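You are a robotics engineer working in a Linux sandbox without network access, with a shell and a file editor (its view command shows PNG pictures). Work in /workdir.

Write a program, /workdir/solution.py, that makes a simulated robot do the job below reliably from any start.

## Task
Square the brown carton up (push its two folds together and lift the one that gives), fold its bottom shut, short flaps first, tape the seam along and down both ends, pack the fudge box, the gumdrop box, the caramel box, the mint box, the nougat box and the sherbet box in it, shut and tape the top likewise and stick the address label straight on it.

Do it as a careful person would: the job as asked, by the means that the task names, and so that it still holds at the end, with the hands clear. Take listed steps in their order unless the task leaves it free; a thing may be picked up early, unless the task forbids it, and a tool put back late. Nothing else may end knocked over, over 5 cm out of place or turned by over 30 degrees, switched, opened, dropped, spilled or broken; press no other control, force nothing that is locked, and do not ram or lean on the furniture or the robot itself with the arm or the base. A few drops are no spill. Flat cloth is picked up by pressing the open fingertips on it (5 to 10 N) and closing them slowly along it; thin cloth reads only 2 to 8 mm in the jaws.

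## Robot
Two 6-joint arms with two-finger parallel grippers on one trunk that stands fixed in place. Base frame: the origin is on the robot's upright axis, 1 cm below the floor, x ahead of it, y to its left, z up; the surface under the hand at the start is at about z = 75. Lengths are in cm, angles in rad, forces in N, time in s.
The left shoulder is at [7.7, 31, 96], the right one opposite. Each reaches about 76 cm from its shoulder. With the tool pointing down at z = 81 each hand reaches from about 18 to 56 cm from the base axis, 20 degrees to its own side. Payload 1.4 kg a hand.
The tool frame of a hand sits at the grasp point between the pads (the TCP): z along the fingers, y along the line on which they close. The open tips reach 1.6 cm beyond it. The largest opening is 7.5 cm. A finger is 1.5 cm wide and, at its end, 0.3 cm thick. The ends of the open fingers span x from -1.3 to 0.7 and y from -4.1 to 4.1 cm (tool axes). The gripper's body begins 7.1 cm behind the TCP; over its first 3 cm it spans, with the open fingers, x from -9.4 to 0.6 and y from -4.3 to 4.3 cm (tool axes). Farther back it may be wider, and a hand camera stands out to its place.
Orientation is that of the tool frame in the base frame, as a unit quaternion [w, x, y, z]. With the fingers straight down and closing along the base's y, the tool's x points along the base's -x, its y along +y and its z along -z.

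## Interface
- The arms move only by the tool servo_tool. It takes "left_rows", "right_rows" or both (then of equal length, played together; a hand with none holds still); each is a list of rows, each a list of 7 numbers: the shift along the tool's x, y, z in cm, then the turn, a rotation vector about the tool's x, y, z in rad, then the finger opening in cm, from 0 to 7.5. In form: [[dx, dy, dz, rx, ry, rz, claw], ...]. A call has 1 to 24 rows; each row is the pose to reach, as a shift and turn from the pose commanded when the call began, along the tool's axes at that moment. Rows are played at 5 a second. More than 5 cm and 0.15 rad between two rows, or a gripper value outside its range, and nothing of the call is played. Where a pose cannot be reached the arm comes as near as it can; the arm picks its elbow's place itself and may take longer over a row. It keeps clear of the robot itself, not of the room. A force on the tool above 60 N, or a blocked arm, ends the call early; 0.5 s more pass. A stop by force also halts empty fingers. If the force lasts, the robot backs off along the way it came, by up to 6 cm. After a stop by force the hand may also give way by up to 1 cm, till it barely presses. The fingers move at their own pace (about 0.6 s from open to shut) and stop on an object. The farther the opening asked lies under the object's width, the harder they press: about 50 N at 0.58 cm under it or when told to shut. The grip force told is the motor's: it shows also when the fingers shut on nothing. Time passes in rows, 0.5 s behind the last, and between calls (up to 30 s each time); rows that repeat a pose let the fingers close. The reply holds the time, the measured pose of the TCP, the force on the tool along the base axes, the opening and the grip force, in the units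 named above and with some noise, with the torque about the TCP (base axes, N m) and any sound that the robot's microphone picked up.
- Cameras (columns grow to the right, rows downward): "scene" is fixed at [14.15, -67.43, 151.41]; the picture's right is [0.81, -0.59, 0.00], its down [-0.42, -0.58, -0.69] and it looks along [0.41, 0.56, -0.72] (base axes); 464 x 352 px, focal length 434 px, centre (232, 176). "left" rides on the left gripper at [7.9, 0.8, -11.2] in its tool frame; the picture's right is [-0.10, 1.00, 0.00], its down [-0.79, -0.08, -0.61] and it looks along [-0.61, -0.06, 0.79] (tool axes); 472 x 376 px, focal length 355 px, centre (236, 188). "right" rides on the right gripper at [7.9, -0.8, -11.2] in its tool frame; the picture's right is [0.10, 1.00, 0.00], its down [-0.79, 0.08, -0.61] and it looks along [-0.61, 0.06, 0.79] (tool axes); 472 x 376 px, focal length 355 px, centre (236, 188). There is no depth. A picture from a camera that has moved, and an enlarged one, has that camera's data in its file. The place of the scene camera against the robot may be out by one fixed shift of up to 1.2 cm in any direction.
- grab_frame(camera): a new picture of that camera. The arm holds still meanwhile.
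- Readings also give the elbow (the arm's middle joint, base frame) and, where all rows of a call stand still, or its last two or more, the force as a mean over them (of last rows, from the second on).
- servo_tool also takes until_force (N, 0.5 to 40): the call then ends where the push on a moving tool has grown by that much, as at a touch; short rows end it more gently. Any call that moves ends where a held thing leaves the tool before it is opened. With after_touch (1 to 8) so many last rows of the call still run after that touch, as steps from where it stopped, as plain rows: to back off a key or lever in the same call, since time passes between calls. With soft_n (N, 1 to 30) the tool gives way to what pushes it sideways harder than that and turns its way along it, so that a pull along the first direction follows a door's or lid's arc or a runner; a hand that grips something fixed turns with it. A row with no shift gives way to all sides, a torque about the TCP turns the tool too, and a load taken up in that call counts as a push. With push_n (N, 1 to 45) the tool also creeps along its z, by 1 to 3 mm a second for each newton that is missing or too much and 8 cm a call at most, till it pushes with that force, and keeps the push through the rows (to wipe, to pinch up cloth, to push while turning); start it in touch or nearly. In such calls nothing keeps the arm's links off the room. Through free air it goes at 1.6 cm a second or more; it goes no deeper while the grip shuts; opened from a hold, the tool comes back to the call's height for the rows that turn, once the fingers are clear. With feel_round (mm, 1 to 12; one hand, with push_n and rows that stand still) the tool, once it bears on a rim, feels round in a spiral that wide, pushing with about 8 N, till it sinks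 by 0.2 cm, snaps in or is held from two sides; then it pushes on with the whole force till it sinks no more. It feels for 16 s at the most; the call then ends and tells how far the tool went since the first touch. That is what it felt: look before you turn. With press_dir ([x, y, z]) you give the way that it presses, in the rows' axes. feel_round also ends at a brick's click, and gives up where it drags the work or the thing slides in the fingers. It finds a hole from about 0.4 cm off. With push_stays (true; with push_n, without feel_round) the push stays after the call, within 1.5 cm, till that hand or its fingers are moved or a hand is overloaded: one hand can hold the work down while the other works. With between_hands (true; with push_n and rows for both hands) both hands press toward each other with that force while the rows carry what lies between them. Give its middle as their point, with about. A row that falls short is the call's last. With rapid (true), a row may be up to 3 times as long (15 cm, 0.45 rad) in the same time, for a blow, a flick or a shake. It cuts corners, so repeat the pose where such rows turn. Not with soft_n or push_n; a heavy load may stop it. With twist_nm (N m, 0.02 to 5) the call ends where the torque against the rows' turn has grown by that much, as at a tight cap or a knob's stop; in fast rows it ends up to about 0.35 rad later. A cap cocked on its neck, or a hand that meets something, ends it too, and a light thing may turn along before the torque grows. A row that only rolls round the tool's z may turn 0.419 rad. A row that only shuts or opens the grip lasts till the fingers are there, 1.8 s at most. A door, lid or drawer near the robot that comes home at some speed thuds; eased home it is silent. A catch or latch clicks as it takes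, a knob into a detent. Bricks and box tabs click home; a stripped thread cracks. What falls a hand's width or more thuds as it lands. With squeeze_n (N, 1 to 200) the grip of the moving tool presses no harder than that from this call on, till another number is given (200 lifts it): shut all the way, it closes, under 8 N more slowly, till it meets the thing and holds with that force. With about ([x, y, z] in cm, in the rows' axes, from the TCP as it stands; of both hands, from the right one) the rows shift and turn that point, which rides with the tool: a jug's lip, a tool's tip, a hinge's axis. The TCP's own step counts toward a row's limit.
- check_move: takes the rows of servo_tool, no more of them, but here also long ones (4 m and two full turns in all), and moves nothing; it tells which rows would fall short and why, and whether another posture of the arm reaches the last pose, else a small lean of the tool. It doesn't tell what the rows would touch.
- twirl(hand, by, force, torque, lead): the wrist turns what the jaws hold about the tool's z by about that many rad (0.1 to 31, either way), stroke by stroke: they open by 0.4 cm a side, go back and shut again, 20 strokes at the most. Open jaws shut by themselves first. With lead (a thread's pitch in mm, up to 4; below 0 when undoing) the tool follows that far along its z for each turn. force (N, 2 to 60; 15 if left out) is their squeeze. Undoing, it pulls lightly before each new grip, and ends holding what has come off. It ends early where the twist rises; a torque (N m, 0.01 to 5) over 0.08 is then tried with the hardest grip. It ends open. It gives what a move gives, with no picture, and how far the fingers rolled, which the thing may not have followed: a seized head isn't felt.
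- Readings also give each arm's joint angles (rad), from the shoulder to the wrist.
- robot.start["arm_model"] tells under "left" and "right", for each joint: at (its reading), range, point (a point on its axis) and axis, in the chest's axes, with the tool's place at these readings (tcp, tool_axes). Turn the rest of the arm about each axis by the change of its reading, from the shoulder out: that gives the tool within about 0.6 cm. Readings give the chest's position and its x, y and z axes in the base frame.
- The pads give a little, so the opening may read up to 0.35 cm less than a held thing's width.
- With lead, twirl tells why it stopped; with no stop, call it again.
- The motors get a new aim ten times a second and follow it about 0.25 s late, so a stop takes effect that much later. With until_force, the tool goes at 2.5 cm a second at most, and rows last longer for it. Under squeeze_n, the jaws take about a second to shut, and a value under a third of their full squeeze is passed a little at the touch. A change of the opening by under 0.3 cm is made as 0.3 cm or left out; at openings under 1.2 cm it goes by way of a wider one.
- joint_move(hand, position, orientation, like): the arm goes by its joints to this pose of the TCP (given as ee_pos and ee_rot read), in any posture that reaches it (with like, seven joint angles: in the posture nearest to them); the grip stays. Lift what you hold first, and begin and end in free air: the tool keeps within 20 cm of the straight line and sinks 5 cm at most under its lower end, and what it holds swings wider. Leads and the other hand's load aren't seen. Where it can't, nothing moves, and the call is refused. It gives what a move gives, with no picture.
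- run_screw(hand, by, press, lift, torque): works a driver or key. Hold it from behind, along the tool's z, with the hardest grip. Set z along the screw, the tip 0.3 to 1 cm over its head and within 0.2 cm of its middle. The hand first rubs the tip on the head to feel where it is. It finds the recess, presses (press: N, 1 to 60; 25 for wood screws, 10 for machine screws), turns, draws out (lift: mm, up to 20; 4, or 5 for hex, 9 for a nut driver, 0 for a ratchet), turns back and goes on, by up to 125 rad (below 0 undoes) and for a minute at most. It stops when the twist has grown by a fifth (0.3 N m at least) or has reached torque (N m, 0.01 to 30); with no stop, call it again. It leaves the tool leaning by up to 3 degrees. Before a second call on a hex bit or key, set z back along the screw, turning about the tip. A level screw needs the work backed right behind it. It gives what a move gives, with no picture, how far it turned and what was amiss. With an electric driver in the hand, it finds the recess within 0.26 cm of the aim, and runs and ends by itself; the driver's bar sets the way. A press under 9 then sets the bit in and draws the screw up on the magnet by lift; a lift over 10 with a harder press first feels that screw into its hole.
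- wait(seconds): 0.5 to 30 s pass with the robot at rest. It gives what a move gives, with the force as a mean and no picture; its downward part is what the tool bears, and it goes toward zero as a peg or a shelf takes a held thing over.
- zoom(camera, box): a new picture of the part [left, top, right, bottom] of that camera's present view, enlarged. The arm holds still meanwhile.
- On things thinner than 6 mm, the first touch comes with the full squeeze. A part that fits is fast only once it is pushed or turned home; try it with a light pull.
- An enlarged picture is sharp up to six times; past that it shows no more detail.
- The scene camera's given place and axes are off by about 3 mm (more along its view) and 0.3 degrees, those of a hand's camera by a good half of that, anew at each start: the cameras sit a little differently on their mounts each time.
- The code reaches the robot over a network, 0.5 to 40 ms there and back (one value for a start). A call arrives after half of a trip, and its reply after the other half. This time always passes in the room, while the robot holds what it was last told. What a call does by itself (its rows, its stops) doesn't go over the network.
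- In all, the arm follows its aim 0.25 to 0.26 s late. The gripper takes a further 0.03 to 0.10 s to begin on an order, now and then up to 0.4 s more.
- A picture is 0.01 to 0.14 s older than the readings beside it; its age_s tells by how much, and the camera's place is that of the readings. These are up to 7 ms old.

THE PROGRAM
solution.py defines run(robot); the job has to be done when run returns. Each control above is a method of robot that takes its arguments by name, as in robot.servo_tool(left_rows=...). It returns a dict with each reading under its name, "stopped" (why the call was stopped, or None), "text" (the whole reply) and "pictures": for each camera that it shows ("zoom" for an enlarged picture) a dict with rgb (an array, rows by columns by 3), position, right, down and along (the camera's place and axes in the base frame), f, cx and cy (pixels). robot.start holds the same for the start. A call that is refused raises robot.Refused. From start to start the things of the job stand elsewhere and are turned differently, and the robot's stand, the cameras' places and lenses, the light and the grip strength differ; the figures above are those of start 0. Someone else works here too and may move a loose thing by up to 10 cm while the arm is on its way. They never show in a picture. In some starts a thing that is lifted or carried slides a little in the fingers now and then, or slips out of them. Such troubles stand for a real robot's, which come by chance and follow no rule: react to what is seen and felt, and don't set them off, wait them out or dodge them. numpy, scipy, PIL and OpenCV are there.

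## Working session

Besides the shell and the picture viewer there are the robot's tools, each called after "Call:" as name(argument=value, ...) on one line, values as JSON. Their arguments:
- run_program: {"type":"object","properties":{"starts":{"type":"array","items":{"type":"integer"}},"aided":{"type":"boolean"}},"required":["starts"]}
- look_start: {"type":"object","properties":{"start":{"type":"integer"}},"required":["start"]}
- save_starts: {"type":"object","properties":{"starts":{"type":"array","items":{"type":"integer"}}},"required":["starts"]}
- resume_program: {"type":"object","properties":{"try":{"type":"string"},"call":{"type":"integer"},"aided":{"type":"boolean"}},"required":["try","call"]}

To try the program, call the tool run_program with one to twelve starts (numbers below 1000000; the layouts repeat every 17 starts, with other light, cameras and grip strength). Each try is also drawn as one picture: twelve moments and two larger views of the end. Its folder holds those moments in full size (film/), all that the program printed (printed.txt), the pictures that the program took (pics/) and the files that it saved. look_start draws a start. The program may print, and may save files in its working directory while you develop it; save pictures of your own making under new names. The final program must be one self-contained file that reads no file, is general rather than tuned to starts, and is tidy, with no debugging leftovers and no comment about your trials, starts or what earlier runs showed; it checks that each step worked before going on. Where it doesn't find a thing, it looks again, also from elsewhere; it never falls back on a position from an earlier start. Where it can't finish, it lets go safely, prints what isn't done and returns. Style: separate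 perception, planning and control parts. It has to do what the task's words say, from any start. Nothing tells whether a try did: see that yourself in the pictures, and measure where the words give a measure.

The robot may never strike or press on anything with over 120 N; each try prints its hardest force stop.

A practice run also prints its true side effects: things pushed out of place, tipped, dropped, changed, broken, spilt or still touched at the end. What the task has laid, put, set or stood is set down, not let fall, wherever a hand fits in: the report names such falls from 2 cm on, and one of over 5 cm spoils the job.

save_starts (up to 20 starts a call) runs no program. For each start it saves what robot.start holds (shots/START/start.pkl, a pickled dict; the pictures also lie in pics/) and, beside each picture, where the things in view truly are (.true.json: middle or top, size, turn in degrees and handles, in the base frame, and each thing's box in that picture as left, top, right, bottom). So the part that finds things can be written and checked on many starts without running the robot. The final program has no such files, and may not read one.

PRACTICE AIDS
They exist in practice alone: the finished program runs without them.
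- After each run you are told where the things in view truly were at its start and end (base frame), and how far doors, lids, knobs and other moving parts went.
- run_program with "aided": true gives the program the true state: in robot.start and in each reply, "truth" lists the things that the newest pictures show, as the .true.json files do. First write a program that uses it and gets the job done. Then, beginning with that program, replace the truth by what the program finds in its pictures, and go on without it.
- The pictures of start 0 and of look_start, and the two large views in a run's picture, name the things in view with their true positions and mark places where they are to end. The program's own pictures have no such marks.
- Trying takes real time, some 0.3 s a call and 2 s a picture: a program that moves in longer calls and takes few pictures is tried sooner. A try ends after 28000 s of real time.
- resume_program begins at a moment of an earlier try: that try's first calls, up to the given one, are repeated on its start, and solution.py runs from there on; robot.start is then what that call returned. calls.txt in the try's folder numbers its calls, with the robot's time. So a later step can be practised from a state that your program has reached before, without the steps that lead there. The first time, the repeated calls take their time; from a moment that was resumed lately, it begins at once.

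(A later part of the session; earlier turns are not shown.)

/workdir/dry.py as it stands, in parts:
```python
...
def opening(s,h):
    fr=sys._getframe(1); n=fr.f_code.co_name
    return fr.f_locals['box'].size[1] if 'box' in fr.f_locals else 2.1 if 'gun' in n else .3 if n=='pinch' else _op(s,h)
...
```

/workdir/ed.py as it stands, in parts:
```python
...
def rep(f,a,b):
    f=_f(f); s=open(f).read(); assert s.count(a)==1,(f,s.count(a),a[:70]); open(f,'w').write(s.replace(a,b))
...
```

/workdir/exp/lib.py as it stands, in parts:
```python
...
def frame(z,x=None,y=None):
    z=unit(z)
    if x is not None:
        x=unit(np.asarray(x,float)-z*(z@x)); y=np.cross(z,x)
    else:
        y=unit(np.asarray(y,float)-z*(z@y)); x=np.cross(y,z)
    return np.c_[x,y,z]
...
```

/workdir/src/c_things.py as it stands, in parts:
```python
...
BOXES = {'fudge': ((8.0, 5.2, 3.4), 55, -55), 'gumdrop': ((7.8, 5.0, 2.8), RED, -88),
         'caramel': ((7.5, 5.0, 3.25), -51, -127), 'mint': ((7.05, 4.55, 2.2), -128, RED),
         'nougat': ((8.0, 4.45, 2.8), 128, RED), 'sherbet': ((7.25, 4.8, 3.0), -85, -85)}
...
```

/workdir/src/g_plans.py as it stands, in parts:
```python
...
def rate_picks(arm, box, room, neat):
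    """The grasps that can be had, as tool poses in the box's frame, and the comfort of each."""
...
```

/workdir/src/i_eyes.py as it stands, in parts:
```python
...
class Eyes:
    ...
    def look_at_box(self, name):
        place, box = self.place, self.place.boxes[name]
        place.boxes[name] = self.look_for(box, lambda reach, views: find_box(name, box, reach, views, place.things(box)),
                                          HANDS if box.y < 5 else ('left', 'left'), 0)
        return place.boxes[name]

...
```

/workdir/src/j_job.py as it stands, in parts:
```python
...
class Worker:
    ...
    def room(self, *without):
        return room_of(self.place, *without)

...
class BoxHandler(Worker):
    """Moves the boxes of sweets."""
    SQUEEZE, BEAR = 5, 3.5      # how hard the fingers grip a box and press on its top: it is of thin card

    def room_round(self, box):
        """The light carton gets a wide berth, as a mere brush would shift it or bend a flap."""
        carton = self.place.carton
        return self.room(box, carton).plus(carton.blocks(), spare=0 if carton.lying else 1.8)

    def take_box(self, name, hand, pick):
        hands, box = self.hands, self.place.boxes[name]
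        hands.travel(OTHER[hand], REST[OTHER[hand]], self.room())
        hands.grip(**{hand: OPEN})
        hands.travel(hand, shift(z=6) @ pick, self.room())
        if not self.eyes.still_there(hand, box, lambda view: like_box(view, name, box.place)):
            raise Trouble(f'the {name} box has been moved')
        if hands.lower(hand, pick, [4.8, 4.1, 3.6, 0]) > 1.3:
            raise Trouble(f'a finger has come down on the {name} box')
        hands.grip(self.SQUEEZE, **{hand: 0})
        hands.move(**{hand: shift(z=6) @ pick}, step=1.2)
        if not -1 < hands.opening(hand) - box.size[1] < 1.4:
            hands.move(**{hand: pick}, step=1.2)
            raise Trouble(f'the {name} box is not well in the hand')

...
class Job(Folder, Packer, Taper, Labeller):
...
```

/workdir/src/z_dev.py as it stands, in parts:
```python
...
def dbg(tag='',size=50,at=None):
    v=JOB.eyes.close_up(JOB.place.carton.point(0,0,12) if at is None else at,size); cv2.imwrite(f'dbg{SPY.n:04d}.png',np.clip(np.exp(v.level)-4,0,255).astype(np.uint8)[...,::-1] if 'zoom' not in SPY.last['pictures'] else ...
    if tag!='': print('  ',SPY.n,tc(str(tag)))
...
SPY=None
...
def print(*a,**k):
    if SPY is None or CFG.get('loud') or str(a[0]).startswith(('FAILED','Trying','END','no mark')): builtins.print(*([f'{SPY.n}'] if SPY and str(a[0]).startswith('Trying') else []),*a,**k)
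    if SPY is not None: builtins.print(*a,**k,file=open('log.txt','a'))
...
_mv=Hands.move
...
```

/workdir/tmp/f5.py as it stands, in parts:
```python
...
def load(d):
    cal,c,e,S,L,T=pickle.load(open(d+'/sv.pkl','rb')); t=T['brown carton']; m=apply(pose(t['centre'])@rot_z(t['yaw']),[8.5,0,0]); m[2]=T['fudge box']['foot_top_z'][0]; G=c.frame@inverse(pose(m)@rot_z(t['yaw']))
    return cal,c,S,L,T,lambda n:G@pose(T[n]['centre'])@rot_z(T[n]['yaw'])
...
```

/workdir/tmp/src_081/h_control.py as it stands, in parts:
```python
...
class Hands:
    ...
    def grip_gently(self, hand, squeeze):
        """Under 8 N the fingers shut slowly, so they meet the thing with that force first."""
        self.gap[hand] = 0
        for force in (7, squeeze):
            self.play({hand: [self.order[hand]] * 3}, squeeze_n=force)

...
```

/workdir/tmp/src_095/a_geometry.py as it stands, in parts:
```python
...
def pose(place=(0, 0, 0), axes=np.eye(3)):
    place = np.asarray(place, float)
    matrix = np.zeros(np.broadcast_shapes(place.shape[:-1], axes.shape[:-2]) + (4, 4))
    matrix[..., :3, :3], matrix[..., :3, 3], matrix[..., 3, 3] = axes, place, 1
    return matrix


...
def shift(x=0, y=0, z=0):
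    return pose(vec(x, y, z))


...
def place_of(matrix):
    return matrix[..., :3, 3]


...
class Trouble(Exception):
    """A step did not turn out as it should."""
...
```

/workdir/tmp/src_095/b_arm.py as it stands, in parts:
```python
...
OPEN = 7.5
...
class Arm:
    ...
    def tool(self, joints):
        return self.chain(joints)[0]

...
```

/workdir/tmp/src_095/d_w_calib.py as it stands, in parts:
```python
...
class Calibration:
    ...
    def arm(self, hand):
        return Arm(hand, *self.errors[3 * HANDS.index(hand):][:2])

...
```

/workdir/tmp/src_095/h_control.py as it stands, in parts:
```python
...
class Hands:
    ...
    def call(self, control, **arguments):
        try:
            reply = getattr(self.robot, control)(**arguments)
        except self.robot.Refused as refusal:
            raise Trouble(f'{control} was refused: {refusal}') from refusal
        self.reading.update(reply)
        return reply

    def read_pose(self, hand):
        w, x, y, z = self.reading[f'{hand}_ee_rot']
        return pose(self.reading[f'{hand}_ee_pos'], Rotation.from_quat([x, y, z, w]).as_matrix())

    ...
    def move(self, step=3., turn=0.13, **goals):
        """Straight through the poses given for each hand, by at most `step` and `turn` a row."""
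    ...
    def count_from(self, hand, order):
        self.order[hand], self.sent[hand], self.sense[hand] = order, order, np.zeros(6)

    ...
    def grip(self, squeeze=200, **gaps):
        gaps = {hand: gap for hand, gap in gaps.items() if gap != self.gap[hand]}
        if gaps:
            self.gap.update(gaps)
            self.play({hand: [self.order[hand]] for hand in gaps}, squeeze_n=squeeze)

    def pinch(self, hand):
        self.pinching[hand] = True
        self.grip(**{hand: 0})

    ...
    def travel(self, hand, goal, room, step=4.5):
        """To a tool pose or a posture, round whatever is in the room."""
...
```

View /workdir/tmp/m.png

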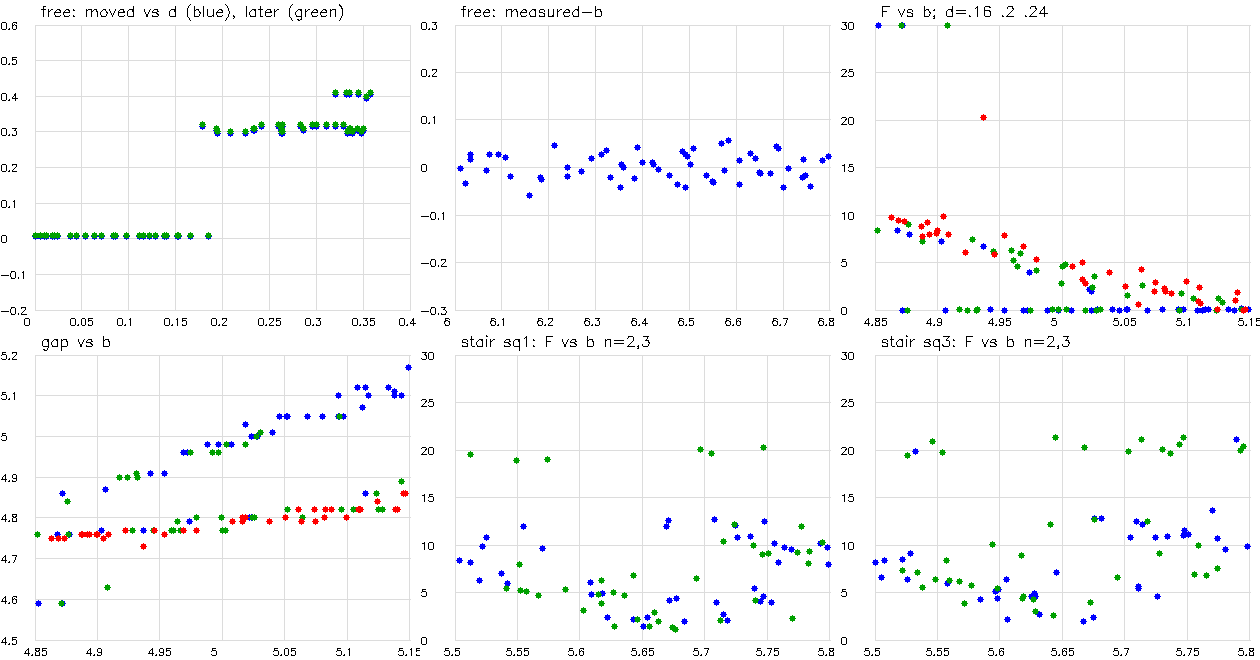

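```bash
cd /workdir && python3 - <<'E'
import glob,pickle,sys,numpy as np
o=pickle.load(open('runs/106_start6/out.pkl','rb'))
r=sorted((round(x[3][0][1]-(x[1]-x[2]),3),int(x[3][0][1]-x[3][1][1]>.03)) for x in o if x[0]<2)
print([x for x in r if .165<x[0]<.205])
print([(round(x[1],2),x[2],x[3][0][1:3],x[3][1][1:3]) for x in o if x[0]==1 and (x[3][1][2]>11 or x[3][0][2]>1)])
B=np.array([(x[3][0][1],x[3][1][2]) for x in o if x[0]==1 and .5<x[3][1][2]<11]); p=np.polyfit(*B.T,1); print(p,np.std(np.polyval(p,B[:,0])-B[:,1]))
E
cat > tmp/x.py <<'E'
_steps=Job.steps
def _exp(s):
    hands=s.hands; k=int(SPY.truth['mint box']['centre'][0]*10); dice=np.random.default_rng(k)
    W=[0]; n=0; ev=[]
    def go(rows,tag,**k):
        t=hands.reading['clock']; r=hands.call('servo_tool',left_rows=rows,**k)
        if 'crack' in r['text']: ev.append(tag)
        if r['stopped']: hands.count_from('left',hands.read_pose('left'))
        return f"{r['clock']-t:.1f}:{r['left_finger_gap']-W[0]:.2f}/{r['left_finger_force']:.1f}"+('S' if r['stopped'] else '')+('CRACK' if 'crack' in r['text'] else '')
    def mv(p):
        with contextlib.suppress(Trouble): _mv(hands,left=p,step=1.2)
        r=hands.reading
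        if 'crack' in r['text']: ev.append('move')
        return f"{r['left_finger_gap']-W[0]:.2f}/{r['left_finger_force']:.1f}"+('S' if r['stopped'] else '')
    G=lambda *g:[[0,0,0,0,0,0,float(x)] for x in g]
    for name in BOXES:
        w=W[0]=min(SPY.truth[name+' box']['size'][:2]); mode=('H','S2','H','S3')[(k+n)%4]; out=[]; del ev[:]; n0=SPY.n
        for i in range(18):
            if SPY.n-n0>170 and i%3==0: break
            try:
                if i%3==0:
                    box=s.eyes.look_at_box(name)
                    picks,comfort=rate_picks(hands.arm['left'],box,s.room_round(box),True); pick=box.frame@picks[comfort.argmax()]
                    hands.grip(left=OPEN); hands.travel('left',shift(z=5)@pick,s.room()); hands.move(left=shift(z=3.8)@pick)
                    pick=pose(place_of(shift(z=3.8)@pick-hands.tool('left')))@pick; hands.move(left=pick,step=1.2)
            except Exception as e: break
            b=w+.31+(.3 if i%3==0 else 0)+dice.uniform(0,.1); o=[]
            for j in range(12):
                a=go(G(b+.4,b),'pre',squeeze_n=200); m=hands.opening('left'); g=m-.22
                o.append(a+';'+go(G(g),'close')); F=hands.reading['left_finger_force']
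                if F>=3.3 or ev or b<w-.4: break
                b=min(b,m+.02)-np.clip((4-F)/38,.03,.1)
            hands.gap['left']=g
            o=f'{j}='+','.join(o[-2:])
            if 'S' in mode and not ev: hands.gap['left']=0; o+='+'+go(G(0),'squeeze',squeeze_n=int(mode[1]))
            o+='>'+mv([shift(z=z)@pick for z in (4,1,4)])
            if i%3==0: dbg('',20,box.place); t=SPY.truth[name+' box']; o+=f"[z{t['foot_top_z'][0]-s.place.table:.1f},t{t['tilt']}]"
            mv(pick); out.append(o); hands.gap['left']=w+1.3; go(G(w+1.3),'open')
            if i%3==2 or ev: mv(shift(z=6)@pick)
            if ev: mv(shift(z=6)@pick); break
        if out: n+=1; print('X',name,w,mode,len(out),','.join(ev) or '-',*out)
Job.steps=lambda s:_steps(s)[:1]+[('exp',lambda:_exp(s))]
summary=lambda:None
E
./build tmp/x.py
```

```text
[(0.166, 0), (0.166, 0), (0.167, 0), (0.168, 0), (0.168, 0), (0.171, 0), (0.172, 0), (0.173, 0), (0.176, 0), (0.177, 0), (0.178, 1), (0.179, 0), (0.179, 0), (0.182, 0), (0.182, 0), (0.182, 1), (0.184, 1), (0.185, 0), (0.186, 1), (0.187, 1), (0.187, 1), (0.187, 1), (0.189, 1), (0.189, 1), (0.191, 1), (0.192, 1), (0.193, 1), (0.193, 1), (0.195, 1), (0.196, 1), (0.196, 1), (0.197, 1), (0.198, 1), (0.2, 1), (0.2, 1), (0.2, 1), (0.201, 1), (0.202, 1), (0.202, 1), (0.202, 1), (0.203, 1), (0.204, 1), (0.204, 1)]
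[(4.94, 0.24, (4.89, 0.0), (4.73, 20.3)), (4.85, 0.16, (4.83, 0.6), (4.59, 46.5)), (4.91, 0.2, (4.91, 0.0), (4.63, 46.9)), (4.87, 0.16, (4.91, 0.0), (4.59, 45.4)), (4.87, 0.2, (4.86, 0.1), (4.59, 47.6))]
[-35.26796145 181.01491646] 0.5924162704595946
```

Call:
run_program(starts=[3,12,104], aided=true)

```text
start 3: the program ran to its end; ended at 1635 s after 1264 calls; force stops 0; side effects: gumdrop box was let fall 3 cm into its place; picture: runs/107_start3/film.png
truly, at the start (base frame, cm): brown carton middle [49.7, 18.0, 75.0], turned -86.0 degrees; fudge box middle [40.7, 34.8, 76.5], turned 86.0 degrees; brown carton inside top [45.2, 17.6, 83.7], turned -86.0 degrees; gumdrop box middle [27.9, 14.9, 76.2], turned -171.0 degrees; caramel box middle [46.1, 46.8, 76.4], turned -153.0 degrees; mint box middle [56.2, 37.7, 75.9], turned 46.0 degrees; nougat box middle [30.0, 36.3, 76.2], turned -84.0 degrees; sherbet box middle [57.1, 48.2, 76.3], turned -173.0 degrees; address label middle [69.7, -22.1, 82.3], turned -104.0 degrees; brown carton back bottom flap middle [41.6, 0.3, 76.0], turned to 0.0 degrees (shut 90.0, open 0.0); brown carton right bottom flap middle [42.2, -3.1, 75.3], turned to -0.0 degrees (shut 90.0, open 0.0); brown carton front bottom flap middle [40.3, 17.3, 75.0], turned to 0.0 degrees (shut 90.0, open 0.0); brown carton left bottom flap middle [40.4, 20.8, 75.7], turned to 0.0 degrees (shut 90.0, open 0.0); brown carton back wall middle [50.9, 1.0, 76.0], turned to 178.0 degrees (shut 90.0, open 0.0); brown carton left wall middle [49.4, 21.5, 75.7], turned to 2.0 degrees (shut 90.0, open 0.0); brown carton back top flap middle [60.3, 1.7, 76.0], turned to 0.0 degrees (shut 90.0, open 0.0)
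truly, at the end (base frame, cm): brown carton middle [49.7, 18.0, 75.0], turned -86.0 degrees; fudge box middle [40.0, 34.3, 76.5], turned 87.0 degrees; brown carton inside top [45.2, 17.6, 83.7], turned -86.0 degrees; gumdrop box middle [27.7, 16.2, 76.2], turned -169.0 degrees; caramel box middle [46.2, 46.8, 76.4], turned -154.0 degrees; mint box middle [58.2, 37.4, 75.9], turned 44.0 degrees; nougat box middle [31.7, 36.5, 76.2], turned -86.0 degrees; sherbet box middle [56.2, 47.5, 76.3], turned 179.0 degrees; brown carton left top flap middle [58.4, 22.1, 75.7], turned to 0.0 degrees (shut 90.0, open 0.0); brown carton left wall middle [49.4, 21.5, 75.7], turned to 2.0 degrees (shut 90.0, open 0.0); brown carton front top flap middle [59.0, 18.7, 75.0], turned to 0.0 degrees (shut 90.0, open 0.0); brown carton left bottom flap middle [40.4, 20.8, 75.7], turned to 0.0 degrees (shut 90.0, open 0.0); brown carton front bottom flap middle [40.3, 17.3, 75.0], turned to 0.0 degrees (shut 90.0, open 0.0); leaflet middle [79.2, 10.6, 88.1], turned -85.0 degrees
truly, parts that move: brown carton back bottom flap turns from 90 (shut) to 0 (open) degrees: 0 at the start, 0 to 0 on the way, 0 at the end; brown carton right bottom flap turns from 90 (shut) to 0 (open) degrees: -0 at the start, -0 to -0 on the way, -0 at the end; brown carton front bottom flap turns from 90 (shut) to 0 (open) degrees: 0 at the start, 0 to 0 on the way, 0 at the end; brown carton left bottom flap turns from 90 (shut) to 0 (open) degrees: 0 at the start, 0 to 0 on the way, 0 at the end; brown carton back wall turns from 90 (shut) to 0 (open) degrees: 178 at the start, 178 to 178 on the way, 178 at the end; brown carton left wall turns from 90 (shut) to 0 (open) degrees: 2 at the start, 2 to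 2 on the way, 2 at the end; brown carton back top flap turns from 90 (shut) to 0 (open) degrees: 0 at the start, 0 to 0 on the way, 0 at the end; brown carton left top flap turns from 90 (shut) to 0 (open) degrees: 0 at the start, 0 to 0 on the way, 0 at the end

start 12: the program ran to its end; ended at 1494 s after 1170 calls; force stops 0; side effects: none; picture: runs/107_start12/film.png
truly, at the start (base frame, cm): brown carton middle [34.1, -14.7, 74.4], turned -96.0 degrees; fudge box middle [34.0, 10.4, 75.9], turned 105.0 degrees; brown carton inside top [29.7, -14.2, 83.1], turned -96.0 degrees; gumdrop box middle [49.0, 21.6, 75.6], turned -122.0 degrees; caramel box middle [59.3, -8.4, 75.8], turned -159.0 degrees; mint box middle [60.1, 9.9, 75.3], turned -52.0 degrees; nougat box middle [27.5, 20.9, 75.6], turned 156.0 degrees; sherbet box middle [51.2, 4.9, 75.7], turned 179.0 degrees; address label middle [48.0, -51.9, 81.7], turned -96.0 degrees; brown carton left wall middle [34.5, -11.2, 75.1], turned to 2.0 degrees (shut 90.0, open 0.0); brown carton back wall middle [32.2, -31.5, 75.4], turned to 178.0 degrees (shut 90.0, open 0.0); brown carton front top flap middle [43.5, -15.7, 74.4], turned to 0.0 degrees (shut 90.0, open 0.0); brown carton front bottom flap middle [24.8, -13.6, 74.4], turned to 0.0 degrees (shut 90.0, open 0.0); brown carton left top flap middle [43.5, -12.2, 75.1], turned to 0.0 degrees (shut 90.0, open 0.0); brown carton left bottom flap middle [25.6, -10.2, 75.1], turned to 0.0 degrees (shut 90.0, open 0.0); brown carton back top flap middle [41.5, -32.6, 75.4], turned to 0.0 degrees (shut 90.0, open 0.0)
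truly, at the end (base frame, cm): brown carton middle [34.1, -14.7, 74.4], turned -96.0 degrees; fudge box middle [35.3, 11.3, 75.9], turned 104.0 degrees; brown carton inside top [29.7, -14.2, 83.1], turned -96.0 degrees; gumdrop box middle [47.2, 22.8, 75.6], turned -123.0 degrees; caramel box middle [60.0, -6.6, 75.8], turned -166.0 degrees; mint box middle [61.4, 8.1, 75.3], turned -55.0 degrees; nougat box middle [28.3, 20.2, 75.6], turned 156.0 degrees; sherbet box middle [52.6, 5.7, 75.7], turned 175.0 degrees; brown carton left top flap middle [43.5, -12.2, 75.1], turned to 0.0 degrees (shut 90.0, open 0.0); brown carton front top flap middle [43.5, -15.7, 74.4], turned to 0.0 degrees (shut 90.0, open 0.0); brown carton left wall middle [34.5, -11.2, 75.1], turned to 2.0 degrees (shut 90.0, open 0.0); leaflet middle [76.4, -17.9, 87.5], turned -96.0 degrees; brown carton left bottom flap middle [25.6, -10.2, 75.1], turned to 0.0 degrees (shut 90.0, open 0.0); brown carton front bottom flap middle [24.8, -13.6, 74.4], turned to 0.0 degrees (shut 90.0, open 0.0); brown carton back top flap middle [41.5, -32.6, 75.4], turned to 0.0 degrees (shut 90.0, open 0.0); brown carton back wall middle [32.2, -31.5, 75.4], turned to 178.0 degrees (shut 90.0, open 0.0)
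truly, parts that move: brown carton left wall turns from 90 (shut) to 0 (open) degrees: 2 at the start, 2 to 2 on the way, 2 at the end; brown carton back wall turns from 90 (shut) to 0 (open) degrees: 178 at the start, 178 to 178 on the way, 178 at the end; brown carton front top flap turns from 90 (shut) to 0 (open) degrees: 0 at the start, 0 to 0 on the way, 0 at the end; brown carton front bottom flap turns from 90 (shut) to 0 (open) degrees: 0 at the start, 0 to 0 on the way, 0 at the end; brown carton left top flap turns from 90 (shut) to 0 (open) degrees: 0 at the start, 0 to 0 on the way, 0 at the end; brown carton left bottom flap turns from 90 (shut) to 0 (open) degrees: 0 at the start, 0 to 0 on the way, 0 at the end; brown carton back top flap turns from 90 (shut) to 0 (open) degrees: 0 at the start, 0 to 0 on the way, 0 at the end; brown carton back bottom flap turns from 90 (shut) to 0 (open) degrees: 0 at the start, 0 to 0 on the way, 0 at the end

start 104: the program ran to its end; ended at 1496 s after 1170 calls; force stops 0; side effects: none; picture: runs/107_start104/film.png
truly, at the start (base frame, cm): brown carton middle [34.9, -5.5, 74.8], turned -104.0 degrees; brown carton inside top [30.6, -4.4, 83.5], turned -104.0 degrees; gumdrop box middle [36.8, 18.5, 76.0], turned 158.0 degrees; caramel box middle [48.8, 10.9, 76.2], turned -96.0 degrees; mint box middle [46.9, 25.0, 75.7], turned -162.0 degrees; nougat box middle [25.4, 38.9, 76.0], turned -77.0 degrees; sherbet box middle [44.4, 35.3, 76.1], turned 137.0 degrees; address label middle [54.3, -30.1, 82.1], turned -94.0 degrees; brown carton left bottom flap middle [27.0, 0.1, 75.5], turned to 0.0 degrees (shut 90.0, open 0.0); brown carton front bottom flap middle [25.8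, -3.2, 74.8], turned to 0.0 degrees (shut 90.0, open 0.0); brown carton left wall middle [35.8, -2.1, 75.5], turned to 2.0 degrees (shut 90.0, open 0.0); brown carton back bottom flap middle [21.7, -19.7, 75.8], turned to 0.0 degrees (shut 90.0, open 0.0); brown carton back wall middle [30.8, -21.9, 75.8], turned to 178.0 degrees (shut 90.0, open 0.0); brown carton left top flap middle [44.5, -4.3, 75.5], turned to 0.0 degrees (shut 90.0, open 0.0); brown carton front top flap middle [44.0, -7.8, 74.8], turned to 0.0 degrees (shut 90.0, open 0.0); brown carton back top flap middle [39.9, -24.2, 75.8], turned to 0.0 degrees (shut 90.0, open 0.0)
truly, at the end (base frame, cm): brown carton middle [35.2, -5.8, 74.8], turned -106.0 degrees; fudge box middle [18.0, 26.1, 76.3], turned -114.0 degrees; brown carton inside top [30.9, -4.6, 83.5], turned -106.0 degrees; gumdrop box middle [29.0, 21.2, 76.0], turned 161.0 degrees; caramel box middle [46.7, 11.7, 76.2], turned -98.0 degrees; mint box middle [46.2, 25.4, 75.7], turned -161.0 degrees; nougat box middle [26.9, 39.2, 76.0], turned -77.0 degrees; sherbet box middle [43.9, 34.6, 76.1], turned 133.0 degrees; address label middle [54.3, -30.1, 82.1], turned -94.0 degrees; brown carton left wall middle [36.2, -2.5, 75.5], turned to 2.0 degrees (shut 90.0, open 0.0); brown carton left bottom flap middle [27.5, 0.0, 75.5], turned to 0.0 degrees (shut 90.0, open 0.0); brown carton left top flap middle [44.8, -4.9, 75.5], turned to 0.0 degrees (shut 90.0, open 0.0); brown carton front bottom flap middle [26.2, -3.3, 74.8], turned to 0.0 degrees (shut 90.0, open 0.0); brown carton front top flap middle [44.2, -8.4, 74.8], turned to 0.0 degrees (shut 90.0, open 0.0)
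truly, parts that move: brown carton left bottom flap turns from 90 (shut) to 0 (open) degrees: 0 at the start, 0 to 0 on the way, 0 at the end; brown carton front bottom flap turns from 90 (shut) to 0 (open) degrees: 0 at the start, 0 to 0 on the way, 0 at the end; brown carton left wall turns from 90 (shut) to 0 (open) degrees: 2 at the start, 2 to 2 on the way, 2 at the end; brown carton back bottom flap turns from 90 (shut) to 0 (open) degrees: 0 at the start, 0 to 0 on the way, 0 at the end; brown carton back wall turns from 90 (shut) to 0 (open) degrees: 178 at the start, 178 to 178 on the way, 178 at the end; brown carton left top flap turns from 90 (shut) to 0 (open) degrees: 0 at the start, 0 to 0 on the way, 0 at the end; brown carton front top flap turns from 90 (shut) to 0 (open) degrees: 0 at the start, 0 to 0 on the way, 0 at the end; brown carton back top flap turns from 90 (shut) to 0 (open) degrees: 0 at the start, 0 to 0 on the way, 0 at the end
```

```bash
cd /workdir && cat > tmp/gx.py <<'E'
import glob,re,sys
for f in sorted(glob.glob(f'runs/{sys.argv[1]}_*/log.txt')):
    print(f)
    for l in open(f):
        if l.startswith('X'):
            p=l.split(); F=[re.findall(r'/([\d.]+)(S?)',t) for t in p[6:]]
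            print(' ',p[3],p[4],p[5],*[f"{max(float(a) for a,_ in f[:-1]):.0f}>{float(f[-1][0]):.0f}{f[-1][1]}" for f in F],*re.findall(r',(t[\d.]+)',l),'..',p[-1] if p[5]!='-' else '')
E
python3 tmp/gx.py 107
```

```text
runs/107_start104/log.txt
  S2 6 - 4>5 4>3 4>3 3>0S 5>21 1>0 t20 t0 .. 
  H 12 - 3>4 4>3 4>4 4>5 4>4 3>4 0>0 0>0 0>0 5>4 4>4 4>4 t1 t1 t0 t1 .. 
  S3 12 - 5>5 4>3 3>3 4>3 4>4 4>4 5>4 4>4 4>4 4>5 4>4 4>3 t1 t1 t1 t1 .. 
  H 12 - 3>4 4>4 5>5 4>4 4>4 4>5 4>4 4>4 4>5 4>4 5>5 4>4 t1 t0 t0 t1 .. 
  S2 9 - 3>4 5>5 4>4 4>4 4>4 4>3 4>3 5>5 4>4 t0 t1 t1 .. 
  H 15 - 4>4 4>4 4>4 4>4 4>4 4>4 4>4 3>4 4>4 3>4 3>4 3>4 4>4 4>4 4>4 t0 t0 t0 t0 t0 .. 
runs/107_start12/log.txt
  S2 9 - 6>6 4>3 4>4 4>4 5>4 4>3 4>4 4>3 4>3 t1 t2 t1 .. 
  H 12 - 4>4 4>4 4>3 4>4 4>4 3>4 5>4 4>4 7>6 4>4 5>4 4>4 t1 t2 t2 t2 .. 
  S3 12 - 4>2 5>5 4>3 4>3 4>3 4>4 3>2 4>3 5>5 4>3 4>4 5>4 t2 t3 t8 t30 .. 
  H 12 - 4>4 5>0S 4>4 4>4 4>4S 3>3 4>4 4>4 4>4 4>4 4>4 4>4 t2 t2 t2 t2 .. 
  S2 12 - 4>4 4>4 4>5 4>3 4>3 4>3 4>3 4>4 4>4 4>3 4>3 4>3 t1 t1 t1 t1 .. 
  H 12 - 4>4 4>3 4>4 4>4 4>2 4>3 3>4 4>3 4>4 4>3 4>4 4>2 t2 t2 t2 t2 .. 
runs/107_start3/log.txt
  H 9 - 4>4 4>4 4>3 4>4 4>4 4>4 4>3 4>4 4>4 t0 t0 t1 .. 
  S3 12 - 5>5 4>4 4>3 5>4 4>3 4>3 4>4 4>4 4>3 4>4 4>4 3>0S t1 t1 t1 t0 .. 
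  H 12 - 4>4 5>5 4>4 4>4 4>3 4>4 4>3 4>4 3>4 4>3 4>4 5>5 t1 t1 t0 t1 .. 
  S2 12 - 4>4 4>4 5>4 4>4 4>5 4>3 4>4 5>4 4>4 4>4 4>3 4>5 t0 t0 t0 t0 .. 
  H 12 - 4>4 4>4 3>3 4>4 4>3 5>4 3>3 4>3 4>3 4>4 4>3 4>4 t0 t0 t0 t0 .. 
  S3 12 - 4>3 3>3 4>3 4>4 4>4 3>3 4>3 4>4 5>5 5>5 4>4 4>3 t1 t1 t1 t0 .. 
```

```bash
cd /workdir
grep -n -B12 -A14 'row 21.*left the tool' runs/100_start104/log.txt | cut -c1-200
```

```text
259-   617 gripped [(4.07, 8.0), (4.54, 0.0)]
260-   618 . take_box:10 | l tip -32.3 20.0 6.2 lag -0.0 -0.1 0.3 F -0 0 -2 g4.1/7
261-   620 . lower:4 | l tip -30.3 31.7 3.8 lag 0.1 -0.2 0.2 F -0 -1 1 g4.1/8
262-   621 . lower:4 | l tip -30.4 31.6 0.7 lag 0.2 -0.2 -0.1 F -1 -1 2 g4.1/8
263-   623 . move_box:10 | l tip -30.3 31.5 5.4 lag 0.1 0.0 0.1 F 2 2 -1 g7.5/0
264-   628 nougat (33.5,48.6,32) [7.7 4.3 2.7] (array([ 0.3, -0.1, -0.1]), -2, [4.3, 7.7, 2.7])
265-   631 . lower:4 | l tip -30.0 32.6 5.4 lag 0.2 0.1 0.2 F -0 -0 0 g7.5/0
266-   632 . lower:4 | l tip -29.9 32.7 4.9 lag 0.3 0.1 0.2 F 0 0 1 g7.5/0
267-   633 . lower:4 | l tip -29.9 32.7 4.4 lag 0.3 0.1 0.2 F -2 -0 1 g7.5/0
268-   634 . lower:4 | l tip -29.9 32.7 0.8 lag 0.4 0.2 0.2 F -0 0 0 g7.5/0
269-   635 gripped [(4.22, 7.0), (4.54, 0.1)]
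270-   636 . take_box:10 | l tip -30.2 32.4 6.5 lag 0.4 0.3 0.3 F 1 1 -3 g4.2/6
271:   [637] stopped in row 21 (left hand): the held thing left the tool; the commanded pose is now the measured one
272:Trying again: a move was cut short (stopped in row 21 (left hand): the held thing left the tool; the commanded pose is now the measured one)
273-   639 . let_go:6 | l tip 5.0 1.7 21.8 lag -0.0 -0.0 -0.0 F -1 0 0 g0.0/35
274-   640 . draw_back:4 | l tip 2.2 1.0 27.0 lag 0.0 -0.0 0.1 F -1 1 -2 g0.0/36
275-   641 . let_go:6 | r tip -13.3 -74.3 29.0 lag -0.0 -0.0 0.0 F 1 0 -1 g4.5/0
276-   643 . draw_back:4 | r tip -13.5 -72.0 34.5 lag -0.0 0.0 0.0 F 2 0 -2 g7.5/0
277-   643 sync left [ 0.  -0.   0.1]
278-  647 see(43.6,5.9,-30) c90 F-2 L-16 | T(43.5,5.8,-31) t0 c88 ft-4 lt-16
279-   647 in: f[ 7.9  3.3 -2.8]2/0 g[-0.8 -2.7 -3.2]1/3 c[ 8.2 -3.4 -2.9]-1/0 m[-1.3  2.9 -3.6]2/4 n[-0.2  4.1 -0.4]35/27
280-#15 pack the nouga @647 4s
281-   652 sherbet (45.1,35.5,46) [7.  4.6 2.9] (array([ 0.2, -0.1, -0.1]), -1, [4.6, 7.0, 2.9])
282-   652 sync right [-0.  0.  0.]
283-   658 . lower:4 | l tip -13.3 27.1 5.5 lag 0.1 0.1 0.1 F 0 0 -0 g7.5/0
284-   659 . lower:4 | l tip -13.2 27.2 4.9 lag 0.1 0.1 0.1 F 0 0 1 g7.5/0
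285-   660 . lower:4 | l tip -13.2 27.1 4.5 lag 0.1 0.1 0.1 F 0 1 2 g7.5/0
286-   661 . lower:4 | l tip -13.1 27.2 0.8 lag 0.0 0.0 0.1 F -0 1 1 g7.5/0
```

```bash
cd /workdir && cat src/i_eyes.py
```

```text
# =============================================================================================
# Control: taking pictures, and keeping track of the things
# =============================================================================================

class Eyes:
    """Points the cameras, and enters what they find in the workplace."""

    def __init__(self, hands, place):
        self.hands, self.place = hands, place
        self.calibration = Calibration()
        self.overview = None

    def shoot(self, camera, box=None):
        hands = self.hands
        if box is None:
            picture = hands.call('grab_frame', camera=camera)['pictures'][camera]
        else:
            picture = hands.call('zoom', camera=camera, box=[int(side) for side in box])['pictures']['zoom']
        return Shot(camera, picture, {hand: hands.joints(hand) for hand in HANDS},
                    {hand: hands.opening(hand) for hand in HANDS}, dict(hands.load))

    def view(self, camera, box=None):
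        return self.calibration.view(self.shoot(camera, box))

    def close_up(self, point, size):
        """The scene camera's view of about so many cm round a point."""
        whole = self.overview
        half = whole.size / 2 * min(1., whole.focal * size / norm(point - place_of(whole.frame)) / whole.size[1])
        middle = np.clip(whole.project(point), half, whole.size - half)
        return self.view('scene', [*(middle - half), *(middle + half)])

    def tour(self, hand, targets, distances, room):
        hands, shots = self.hands, []
        room = replace(room, balls=hands.balls(OTHER[hand]))
        for joints in spread_out([viewpoints(hand, hands.arm[hand], target, distances, room) for target in targets],
                                 hands.joints(hand)):
            with contextlib.suppress(Trouble):
                hands.travel(hand, joints, room)
                shots.append(self.shoot(hand))
        return shots

    def glance(self, hand, target, distances, unlike=(), steepness=35, side=None):
        """Views of the target from a handy posture: one, or none if there is no way.

        If it can, the camera keeps away from the views `unlike`, and on the given `side` of the target.
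        """
        hands, room = self.hands, room_of(self.place)
        if hands.busy(hand) or hands.load[hand] is not None:
            return []
        arm, (middles, radii) = hands.arm[hand], hands.balls(OTHER[hand])
        room = replace(room, balls=(middles, radii - 3.5 * hands.busy(OTHER[hand])))
        joints = viewpoints(hand, arm, target, distances, room, steepness)
        if not len(joints):
            return []
        cost = norm((joints - hands.joints(hand)) * [1.5, 1, 1, 1, 1, 0.7])
        sights = unit(place_of(arm.tool(joints) @ hand_camera(hand)) - target)
        if side is not None:
            cost += 8 * norm(sights - unit(side))
        for view in unlike:
            cost += 6 * ramp(norm(sights - unit(place_of(view.frame) - target)), 0.6, 0)
        middles, radii = arm.balls(joints, 0)
        scene_line = np.linspace(target, place_of(self.overview.frame), 20)
        cost += 3 * ramp((cdist(middles.reshape(-1, 3), scene_line).min(1).reshape(-1, len(radii)) - radii).min(1), 16, 0)
        for index in np.argsort(cost)[:3]:
            with contextlib.suppress(Trouble):
                hands.travel(hand, joints[index], room)
                return [self.view(hand)]
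        return []

    def survey(self):
        """Calibrate the arms and cameras on the flat carton, then find everything else."""
        hands, place, calibration = self.hands, self.place, self.calibration
        for hand in HANDS:
            hands.travel(hand, REST[hand], Room(84))
        hands.grip(left=0, right=0)
        carton = self.find_carton_roughly()
        room = Room(carton.table + 7, (Block(shift(carton.x + 54, 0, 100), vec(30, 100, 60)),))
        width, height = self.overview.size
        shots = [self.shoot('scene', [left * width, top * height, (left + 0.6) * width, (top + 0.6) * height])
                 for left, top in zip(*grid([0, 0.4], [0, 0.4]))]
        sides = []
        for hand in HANDS:
            side = SIDE[hand]
            corners = [(17, 10), (17, -10), (-17, 10), (-17, -10), (17, 10), (17, -10), (-10, 0), (10, 0), (0, 0)]
            shots += self.tour(hand, [carton.point(side * along, across, 0) for along, across in corners], (25, 45), room)
            beside = [(-7, 34), (12, 34), (20, 18)]
            sides += self.tour(hand, [carton.place + [ahead, -side * out, 0] for ahead, out in beside], (33, 48), room)
            hands.travel(hand, REST[hand], room)
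        place.carton, miss = calibration.fit(shots, carton)
        if miss > 0.25:
            raise Trouble('the cameras do not agree on where the carton lies')
        hands.arm = {hand: calibration.arm(hand) for hand in HANDS}
        views = [calibration.view(shot) for shot in shots + sides]
        for ahead, out in ((0, 30), (20, 25), (-10, 40), (10, 50)):
            missing = self.find_things(views)
            for hand in {'left' if name in BOXES else 'right' for name in missing}:
                targets = [carton.place + [ahead + step, -SIDE[hand] * out, 0] for step in (-8, 8)]
                views += [calibration.view(shot) for shot in self.tour(hand, targets, (30, 55), room)]
            if not missing:
                return self.find_furniture(views)
        raise Trouble('not found: ' + ', '.join(missing))

    def find_carton_roughly(self):
        self.overview = self.view('scene')
        carton = find_flat_carton(self.overview, 75)
        for hand, side in itertools.product(HANDS, (-10, 10, -25)):
            if not carton:
                for shot in self.tour(hand, [vec(42, side, 75)], (48, 62), Room(88)):
                    carton = find_flat_carton(self.calibration.view(shot), 75)
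                self.hands.travel(hand, REST[hand], Room(88))
        if not carton:
            raise Trouble('not found: the carton')
        return carton

    def find_things(self, views):
        """Look for what is not found yet; gives the names of what is still missing."""
        place, (x, y, table) = self.place, self.place.carton.place
        place.gun = place.gun or find_gun(Gun(x - 13, y - 40, table, 0), 21, views)
        place.label = place.label or find_label(Label(x + 20, y - 28, table, 0), 18, views)
        for name in sorted(set(BOXES) - set(place.boxes), key=PLAINEST_FIRST.index):
            box = find_box(name, Box(x + 5, y + 25, table, 0), 36, views, place.things())
            if box:
                place.boxes[name] = box
        found = {'tape gun': place.gun, 'label': place.label, **dict.fromkeys(BOXES), **place.boxes}
        return [name for name, thing in found.items() if not thing]

    def find_furniture(self, views):
        place, middle = self.place, self.place.carton.place
        place.edges = [find_edge(middle + 10 * X, 90, np.arange(30, 80, 0.7), 50, views),
                       find_edge(middle + 10 * X, -90, np.arange(40, 80, 0.7), 50, views),
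                       find_edge(middle, 180, np.arange(13, 30, 0.7), 90, views)]
        front = find_edge(middle + 6 * Y, 180, -np.arange(16, 45, 0.7), 40, views)
        place.board = Board(front.x, front.y, front.table, front.yaw + 180)

    def look_at_carton(self, hands=HANDS, or_else=(), **spread):
        """Fit the carton anew; `spread` tells by how much its place and angles may differ from the belief.

        If the belief does not fit, the states `or_else` are tried as well.
        """
        belief, views = self.place.carton, []
        middle = belief.faces().reshape(-1, 3).mean(0)
        for wider in (1, 2, 4):
            for hand in hands:
                views += self.glance(hand, middle, np.add((34, 50), 2 * wider), views)
            sightings = [sight_carton(view) for view in views[-4:] + [self.close_up(middle, 44 + 6 * wider)]]
            for expected in (belief, *or_else):
                carton = fit_carton(expected, carton_spread(expected, spread, wider), sightings)
                if carton:
                    self.place.carton = carton
                    return carton
        raise Trouble('the carton is not as it should be')

    def look_for(self, thing, find, hands, height):
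        """Find a thing again from two sides, and farther afield if it is not where it was."""
        middle, views = thing.faces().reshape(-1, 3).mean(0), []
        for reach, distances in ((4, (18, 30)), (13, (28, 45)), (26, (38, 58))):
            for hand in hands:
                views += self.glance(hand, middle, np.add(distances, height), views, steepness=30)
            found = find(reach, [view.beside(self.place.carton) for view in views + [self.close_up(middle, 20 + height + 2 * reach)]])
            if found:
                return found
        raise Trouble(f'the {type(thing).__name__.lower()} is not to be seen')

    def look_at_box(self, name):
        place, box = self.place, self.place.boxes[name]
        place.boxes[name] = self.look_for(box, lambda reach, views: find_box(name, box, reach, views, place.things(box)),
                                          HANDS if box.y < 5 else ('left', 'left'), 0)
        return place.boxes[name]

    def check_boxes(self):
        """Look over the boxes on the table, and find again those that do not show where they were."""
        boxes = self.place.boxes
        middle = np.mean([box.place for box in boxes.values()], 0)
        views = self.glance('left', middle, (38, 55), steepness=55) + [self.close_up(middle, 55)]
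        for name, box in list(boxes.items()):
            seen = [agreement(box, Sighting(view, like_box(view, name, box.place))) for view in views]
            matches = [match for match, visible in seen if visible > 0.5]
            if matches and max(matches) < 0.6:
                self.look_at_box(name)

    def look_at_gun(self):
        gun = self.place.gun
        self.place.gun = self.look_for(gun, lambda reach, views: find_gun(gun, reach, views), ('right', 'right'), 10)
        return self.place.gun

    def look_at_label(self):
        label = self.place.label
        self.place.label = self.look_for(label, lambda reach, views: find_label(label, reach, views), ('right', 'right'), 5)
        return self.place.label

    def look_at_laid_label(self, expected):
        middle, views = place_of(expected.face), [self.view('right')] if self.hands.pinching['right'] else []
        for _ in range(2):
            views += self.glance('left', middle, (19, 34), views, steepness=25)
            label = find_laid_label(expected, views + [self.close_up(middle, 26)])
            if label:
                return label
        raise Trouble('the label is not on the carton')

    def look_at_rolled_carton(self, standing):
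        """Its outline is much the same on its side as bottom up, so the tape has to tell which it is."""
        carton = self.look_at_carton(or_else=[standing], x=3, y=3, yaw=6)
        top = carton.point(0, 0, standing.top)
        views = [*(view for hand in HANDS for view in self.glance(hand, top, (25, 45))), self.close_up(top, 36)]
        if carton.lying == stands_bottom_up(carton, views):
            self.place.carton = carton.rolled()
            self.look_at_carton()

    def look_at_tape(self):
        """Whether tape shows wherever the seam's line can be seen. As glare can hide it, a gap is looked at from more sides."""
        carton = self.place.carton
        views = [self.close_up(carton.point(0, 0, carton.top - 3), 36)]
        for rise in (0.7, 1.2, 0.5):
            for hand in HANDS:
                end = SIDE[hand]
                views += self.glance(hand, carton.point(8 * end, 0, carton.top), (25, 42), views[1:], 15, carton.way(end, 0, rise))
            depths = tape_depths(carton, views)
            print('   tape', np.round(depths * 100))
            if not (depths < 0.08).any():
                return True
        return False

    def still_there(self, hand, thing, likeness):
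        """Whether the hand's camera, as far as it can tell, shows the thing in its place."""
        view = self.view(hand)
        match, visible = agreement(thing, Sighting(view, likeness(view)))
        return match > 0.6 or visible < 0.2
```

```bash
cd /workdir && export PYTHONPATH=$PYTHONPATH:. && python3 - <<'E'
from ed import *
rep('h_','''    def pinch(self, hand):
''','''    def grip_gently(self, hand, width):
        """Take hold of thin card of about this width; gives whether the fingers met it.

        The jaws close by steps of 0.3 cm, and a whole step into the card would crush it. So single steps are taken
        from ever narrower openings till one ends in a light squeeze, which is then kept up.
        """
        start = min(OPEN, width + 0.75)
        while start > width - 0.6:
            for gap in (min(OPEN, start + 0.4), start):
                self.grip(**{hand: gap})
            start = min(start, self.opening(hand) + 0.02)
            self.grip(**{hand: self.opening(hand) - 0.21})
            force = self.reading[f'{hand}_finger_force']
            if force > GENTLE + 0.3:
                self.grip(GENTLE, **{hand: 0})
                return True
            start -= np.clip((GENTLE + 1 - force) / 38, 0.03, 0.1)
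        return False

    def pinch(self, hand):
''')
rep('j_','''        hands.grip(self.SQUEEZE, **{hand: 0})
        hands.move(**{hand: shift(z=6) @ pick}, step=1.2)
''','''        if not hands.grip_gently(hand, box.width_in(pick)):
            raise Trouble(f'the fingers do not meet the {name} box')
        hands.move(**{hand: shift(z=6) @ pick}, step=1.2)
''')
rep('j_','''    SQUEEZE, BEAR = 5, 3.5      # how hard the fingers grip a box and press on its top: it is of thin card
''','''    BEAR = 3.5      # how hard a fingertip presses on a box: it is of thin card
''')
E
grep -n 'OPEN\b.*=\|PINCH_GAP' src/b_arm.py; cat src/c_things.py | sed -n '1,40p'; ./show Box
```

```text
16:OPEN = 7.5
# =============================================================================================
# Models of the things
# =============================================================================================

CARD = 0.3          # thickness of the carton's card
FLAPS = 'NRFL'      # near, right, far and left, as the robot sees them; N and F are the long ones


def sprung_back(angle):
    """Where a flap comes to rest after it has been held at the angle for some seconds."""
    return 0.64 * (angle - 9 * np.sign(angle))


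def rectangle(length, width):
    return CORNERS[FACES[-1]] * [length / 2, width / 2, 0]


@dataclass(frozen=True)
class Thing:
    """Something on the table. While it is being looked for, its fields may be arrays of guesses."""
    x: float
    y: float
    table: float
    yaw: float
    scale: float = 1.

    frame = property(lambda self: shift(self.x, self.y, self.table) @ rot_z(self.yaw))
    place = property(lambda self: vec(self.x, self.y, self.table))

    def point(self, along, across, up):
        return self.place + (self.frame[..., :3, :3] @ vec(along, across, up)[..., None])[..., 0]

    def way(self, along, across, up):
        return self.point(along, across, up) - self.place

    def moved_to(self, frame):
        return replace(self, x=frame[0, 3], y=frame[1, 3], yaw=bearing(frame[:3, 0]))

    def is_near(self, other, distance, angle):
        return norm(self.place - other.place) < distance and abs(self.yaw - other.yaw) < angle
# c_things.py
class Box(Thing):
    """A box of sweets, with x along its longer side on the table."""
    shape: tuple = (7.5, 5., 3.)

    size = property(lambda self: np.multiply.outer(self.scale, self.shape))
    middle = property(lambda self: self.frame @ shift(z=self.size[..., 2] / 2))

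    def blocks(self):
        return [Block(self.middle, self.size / 2)]

    def faces(self):
        return self.blocks()[0].faces()
```

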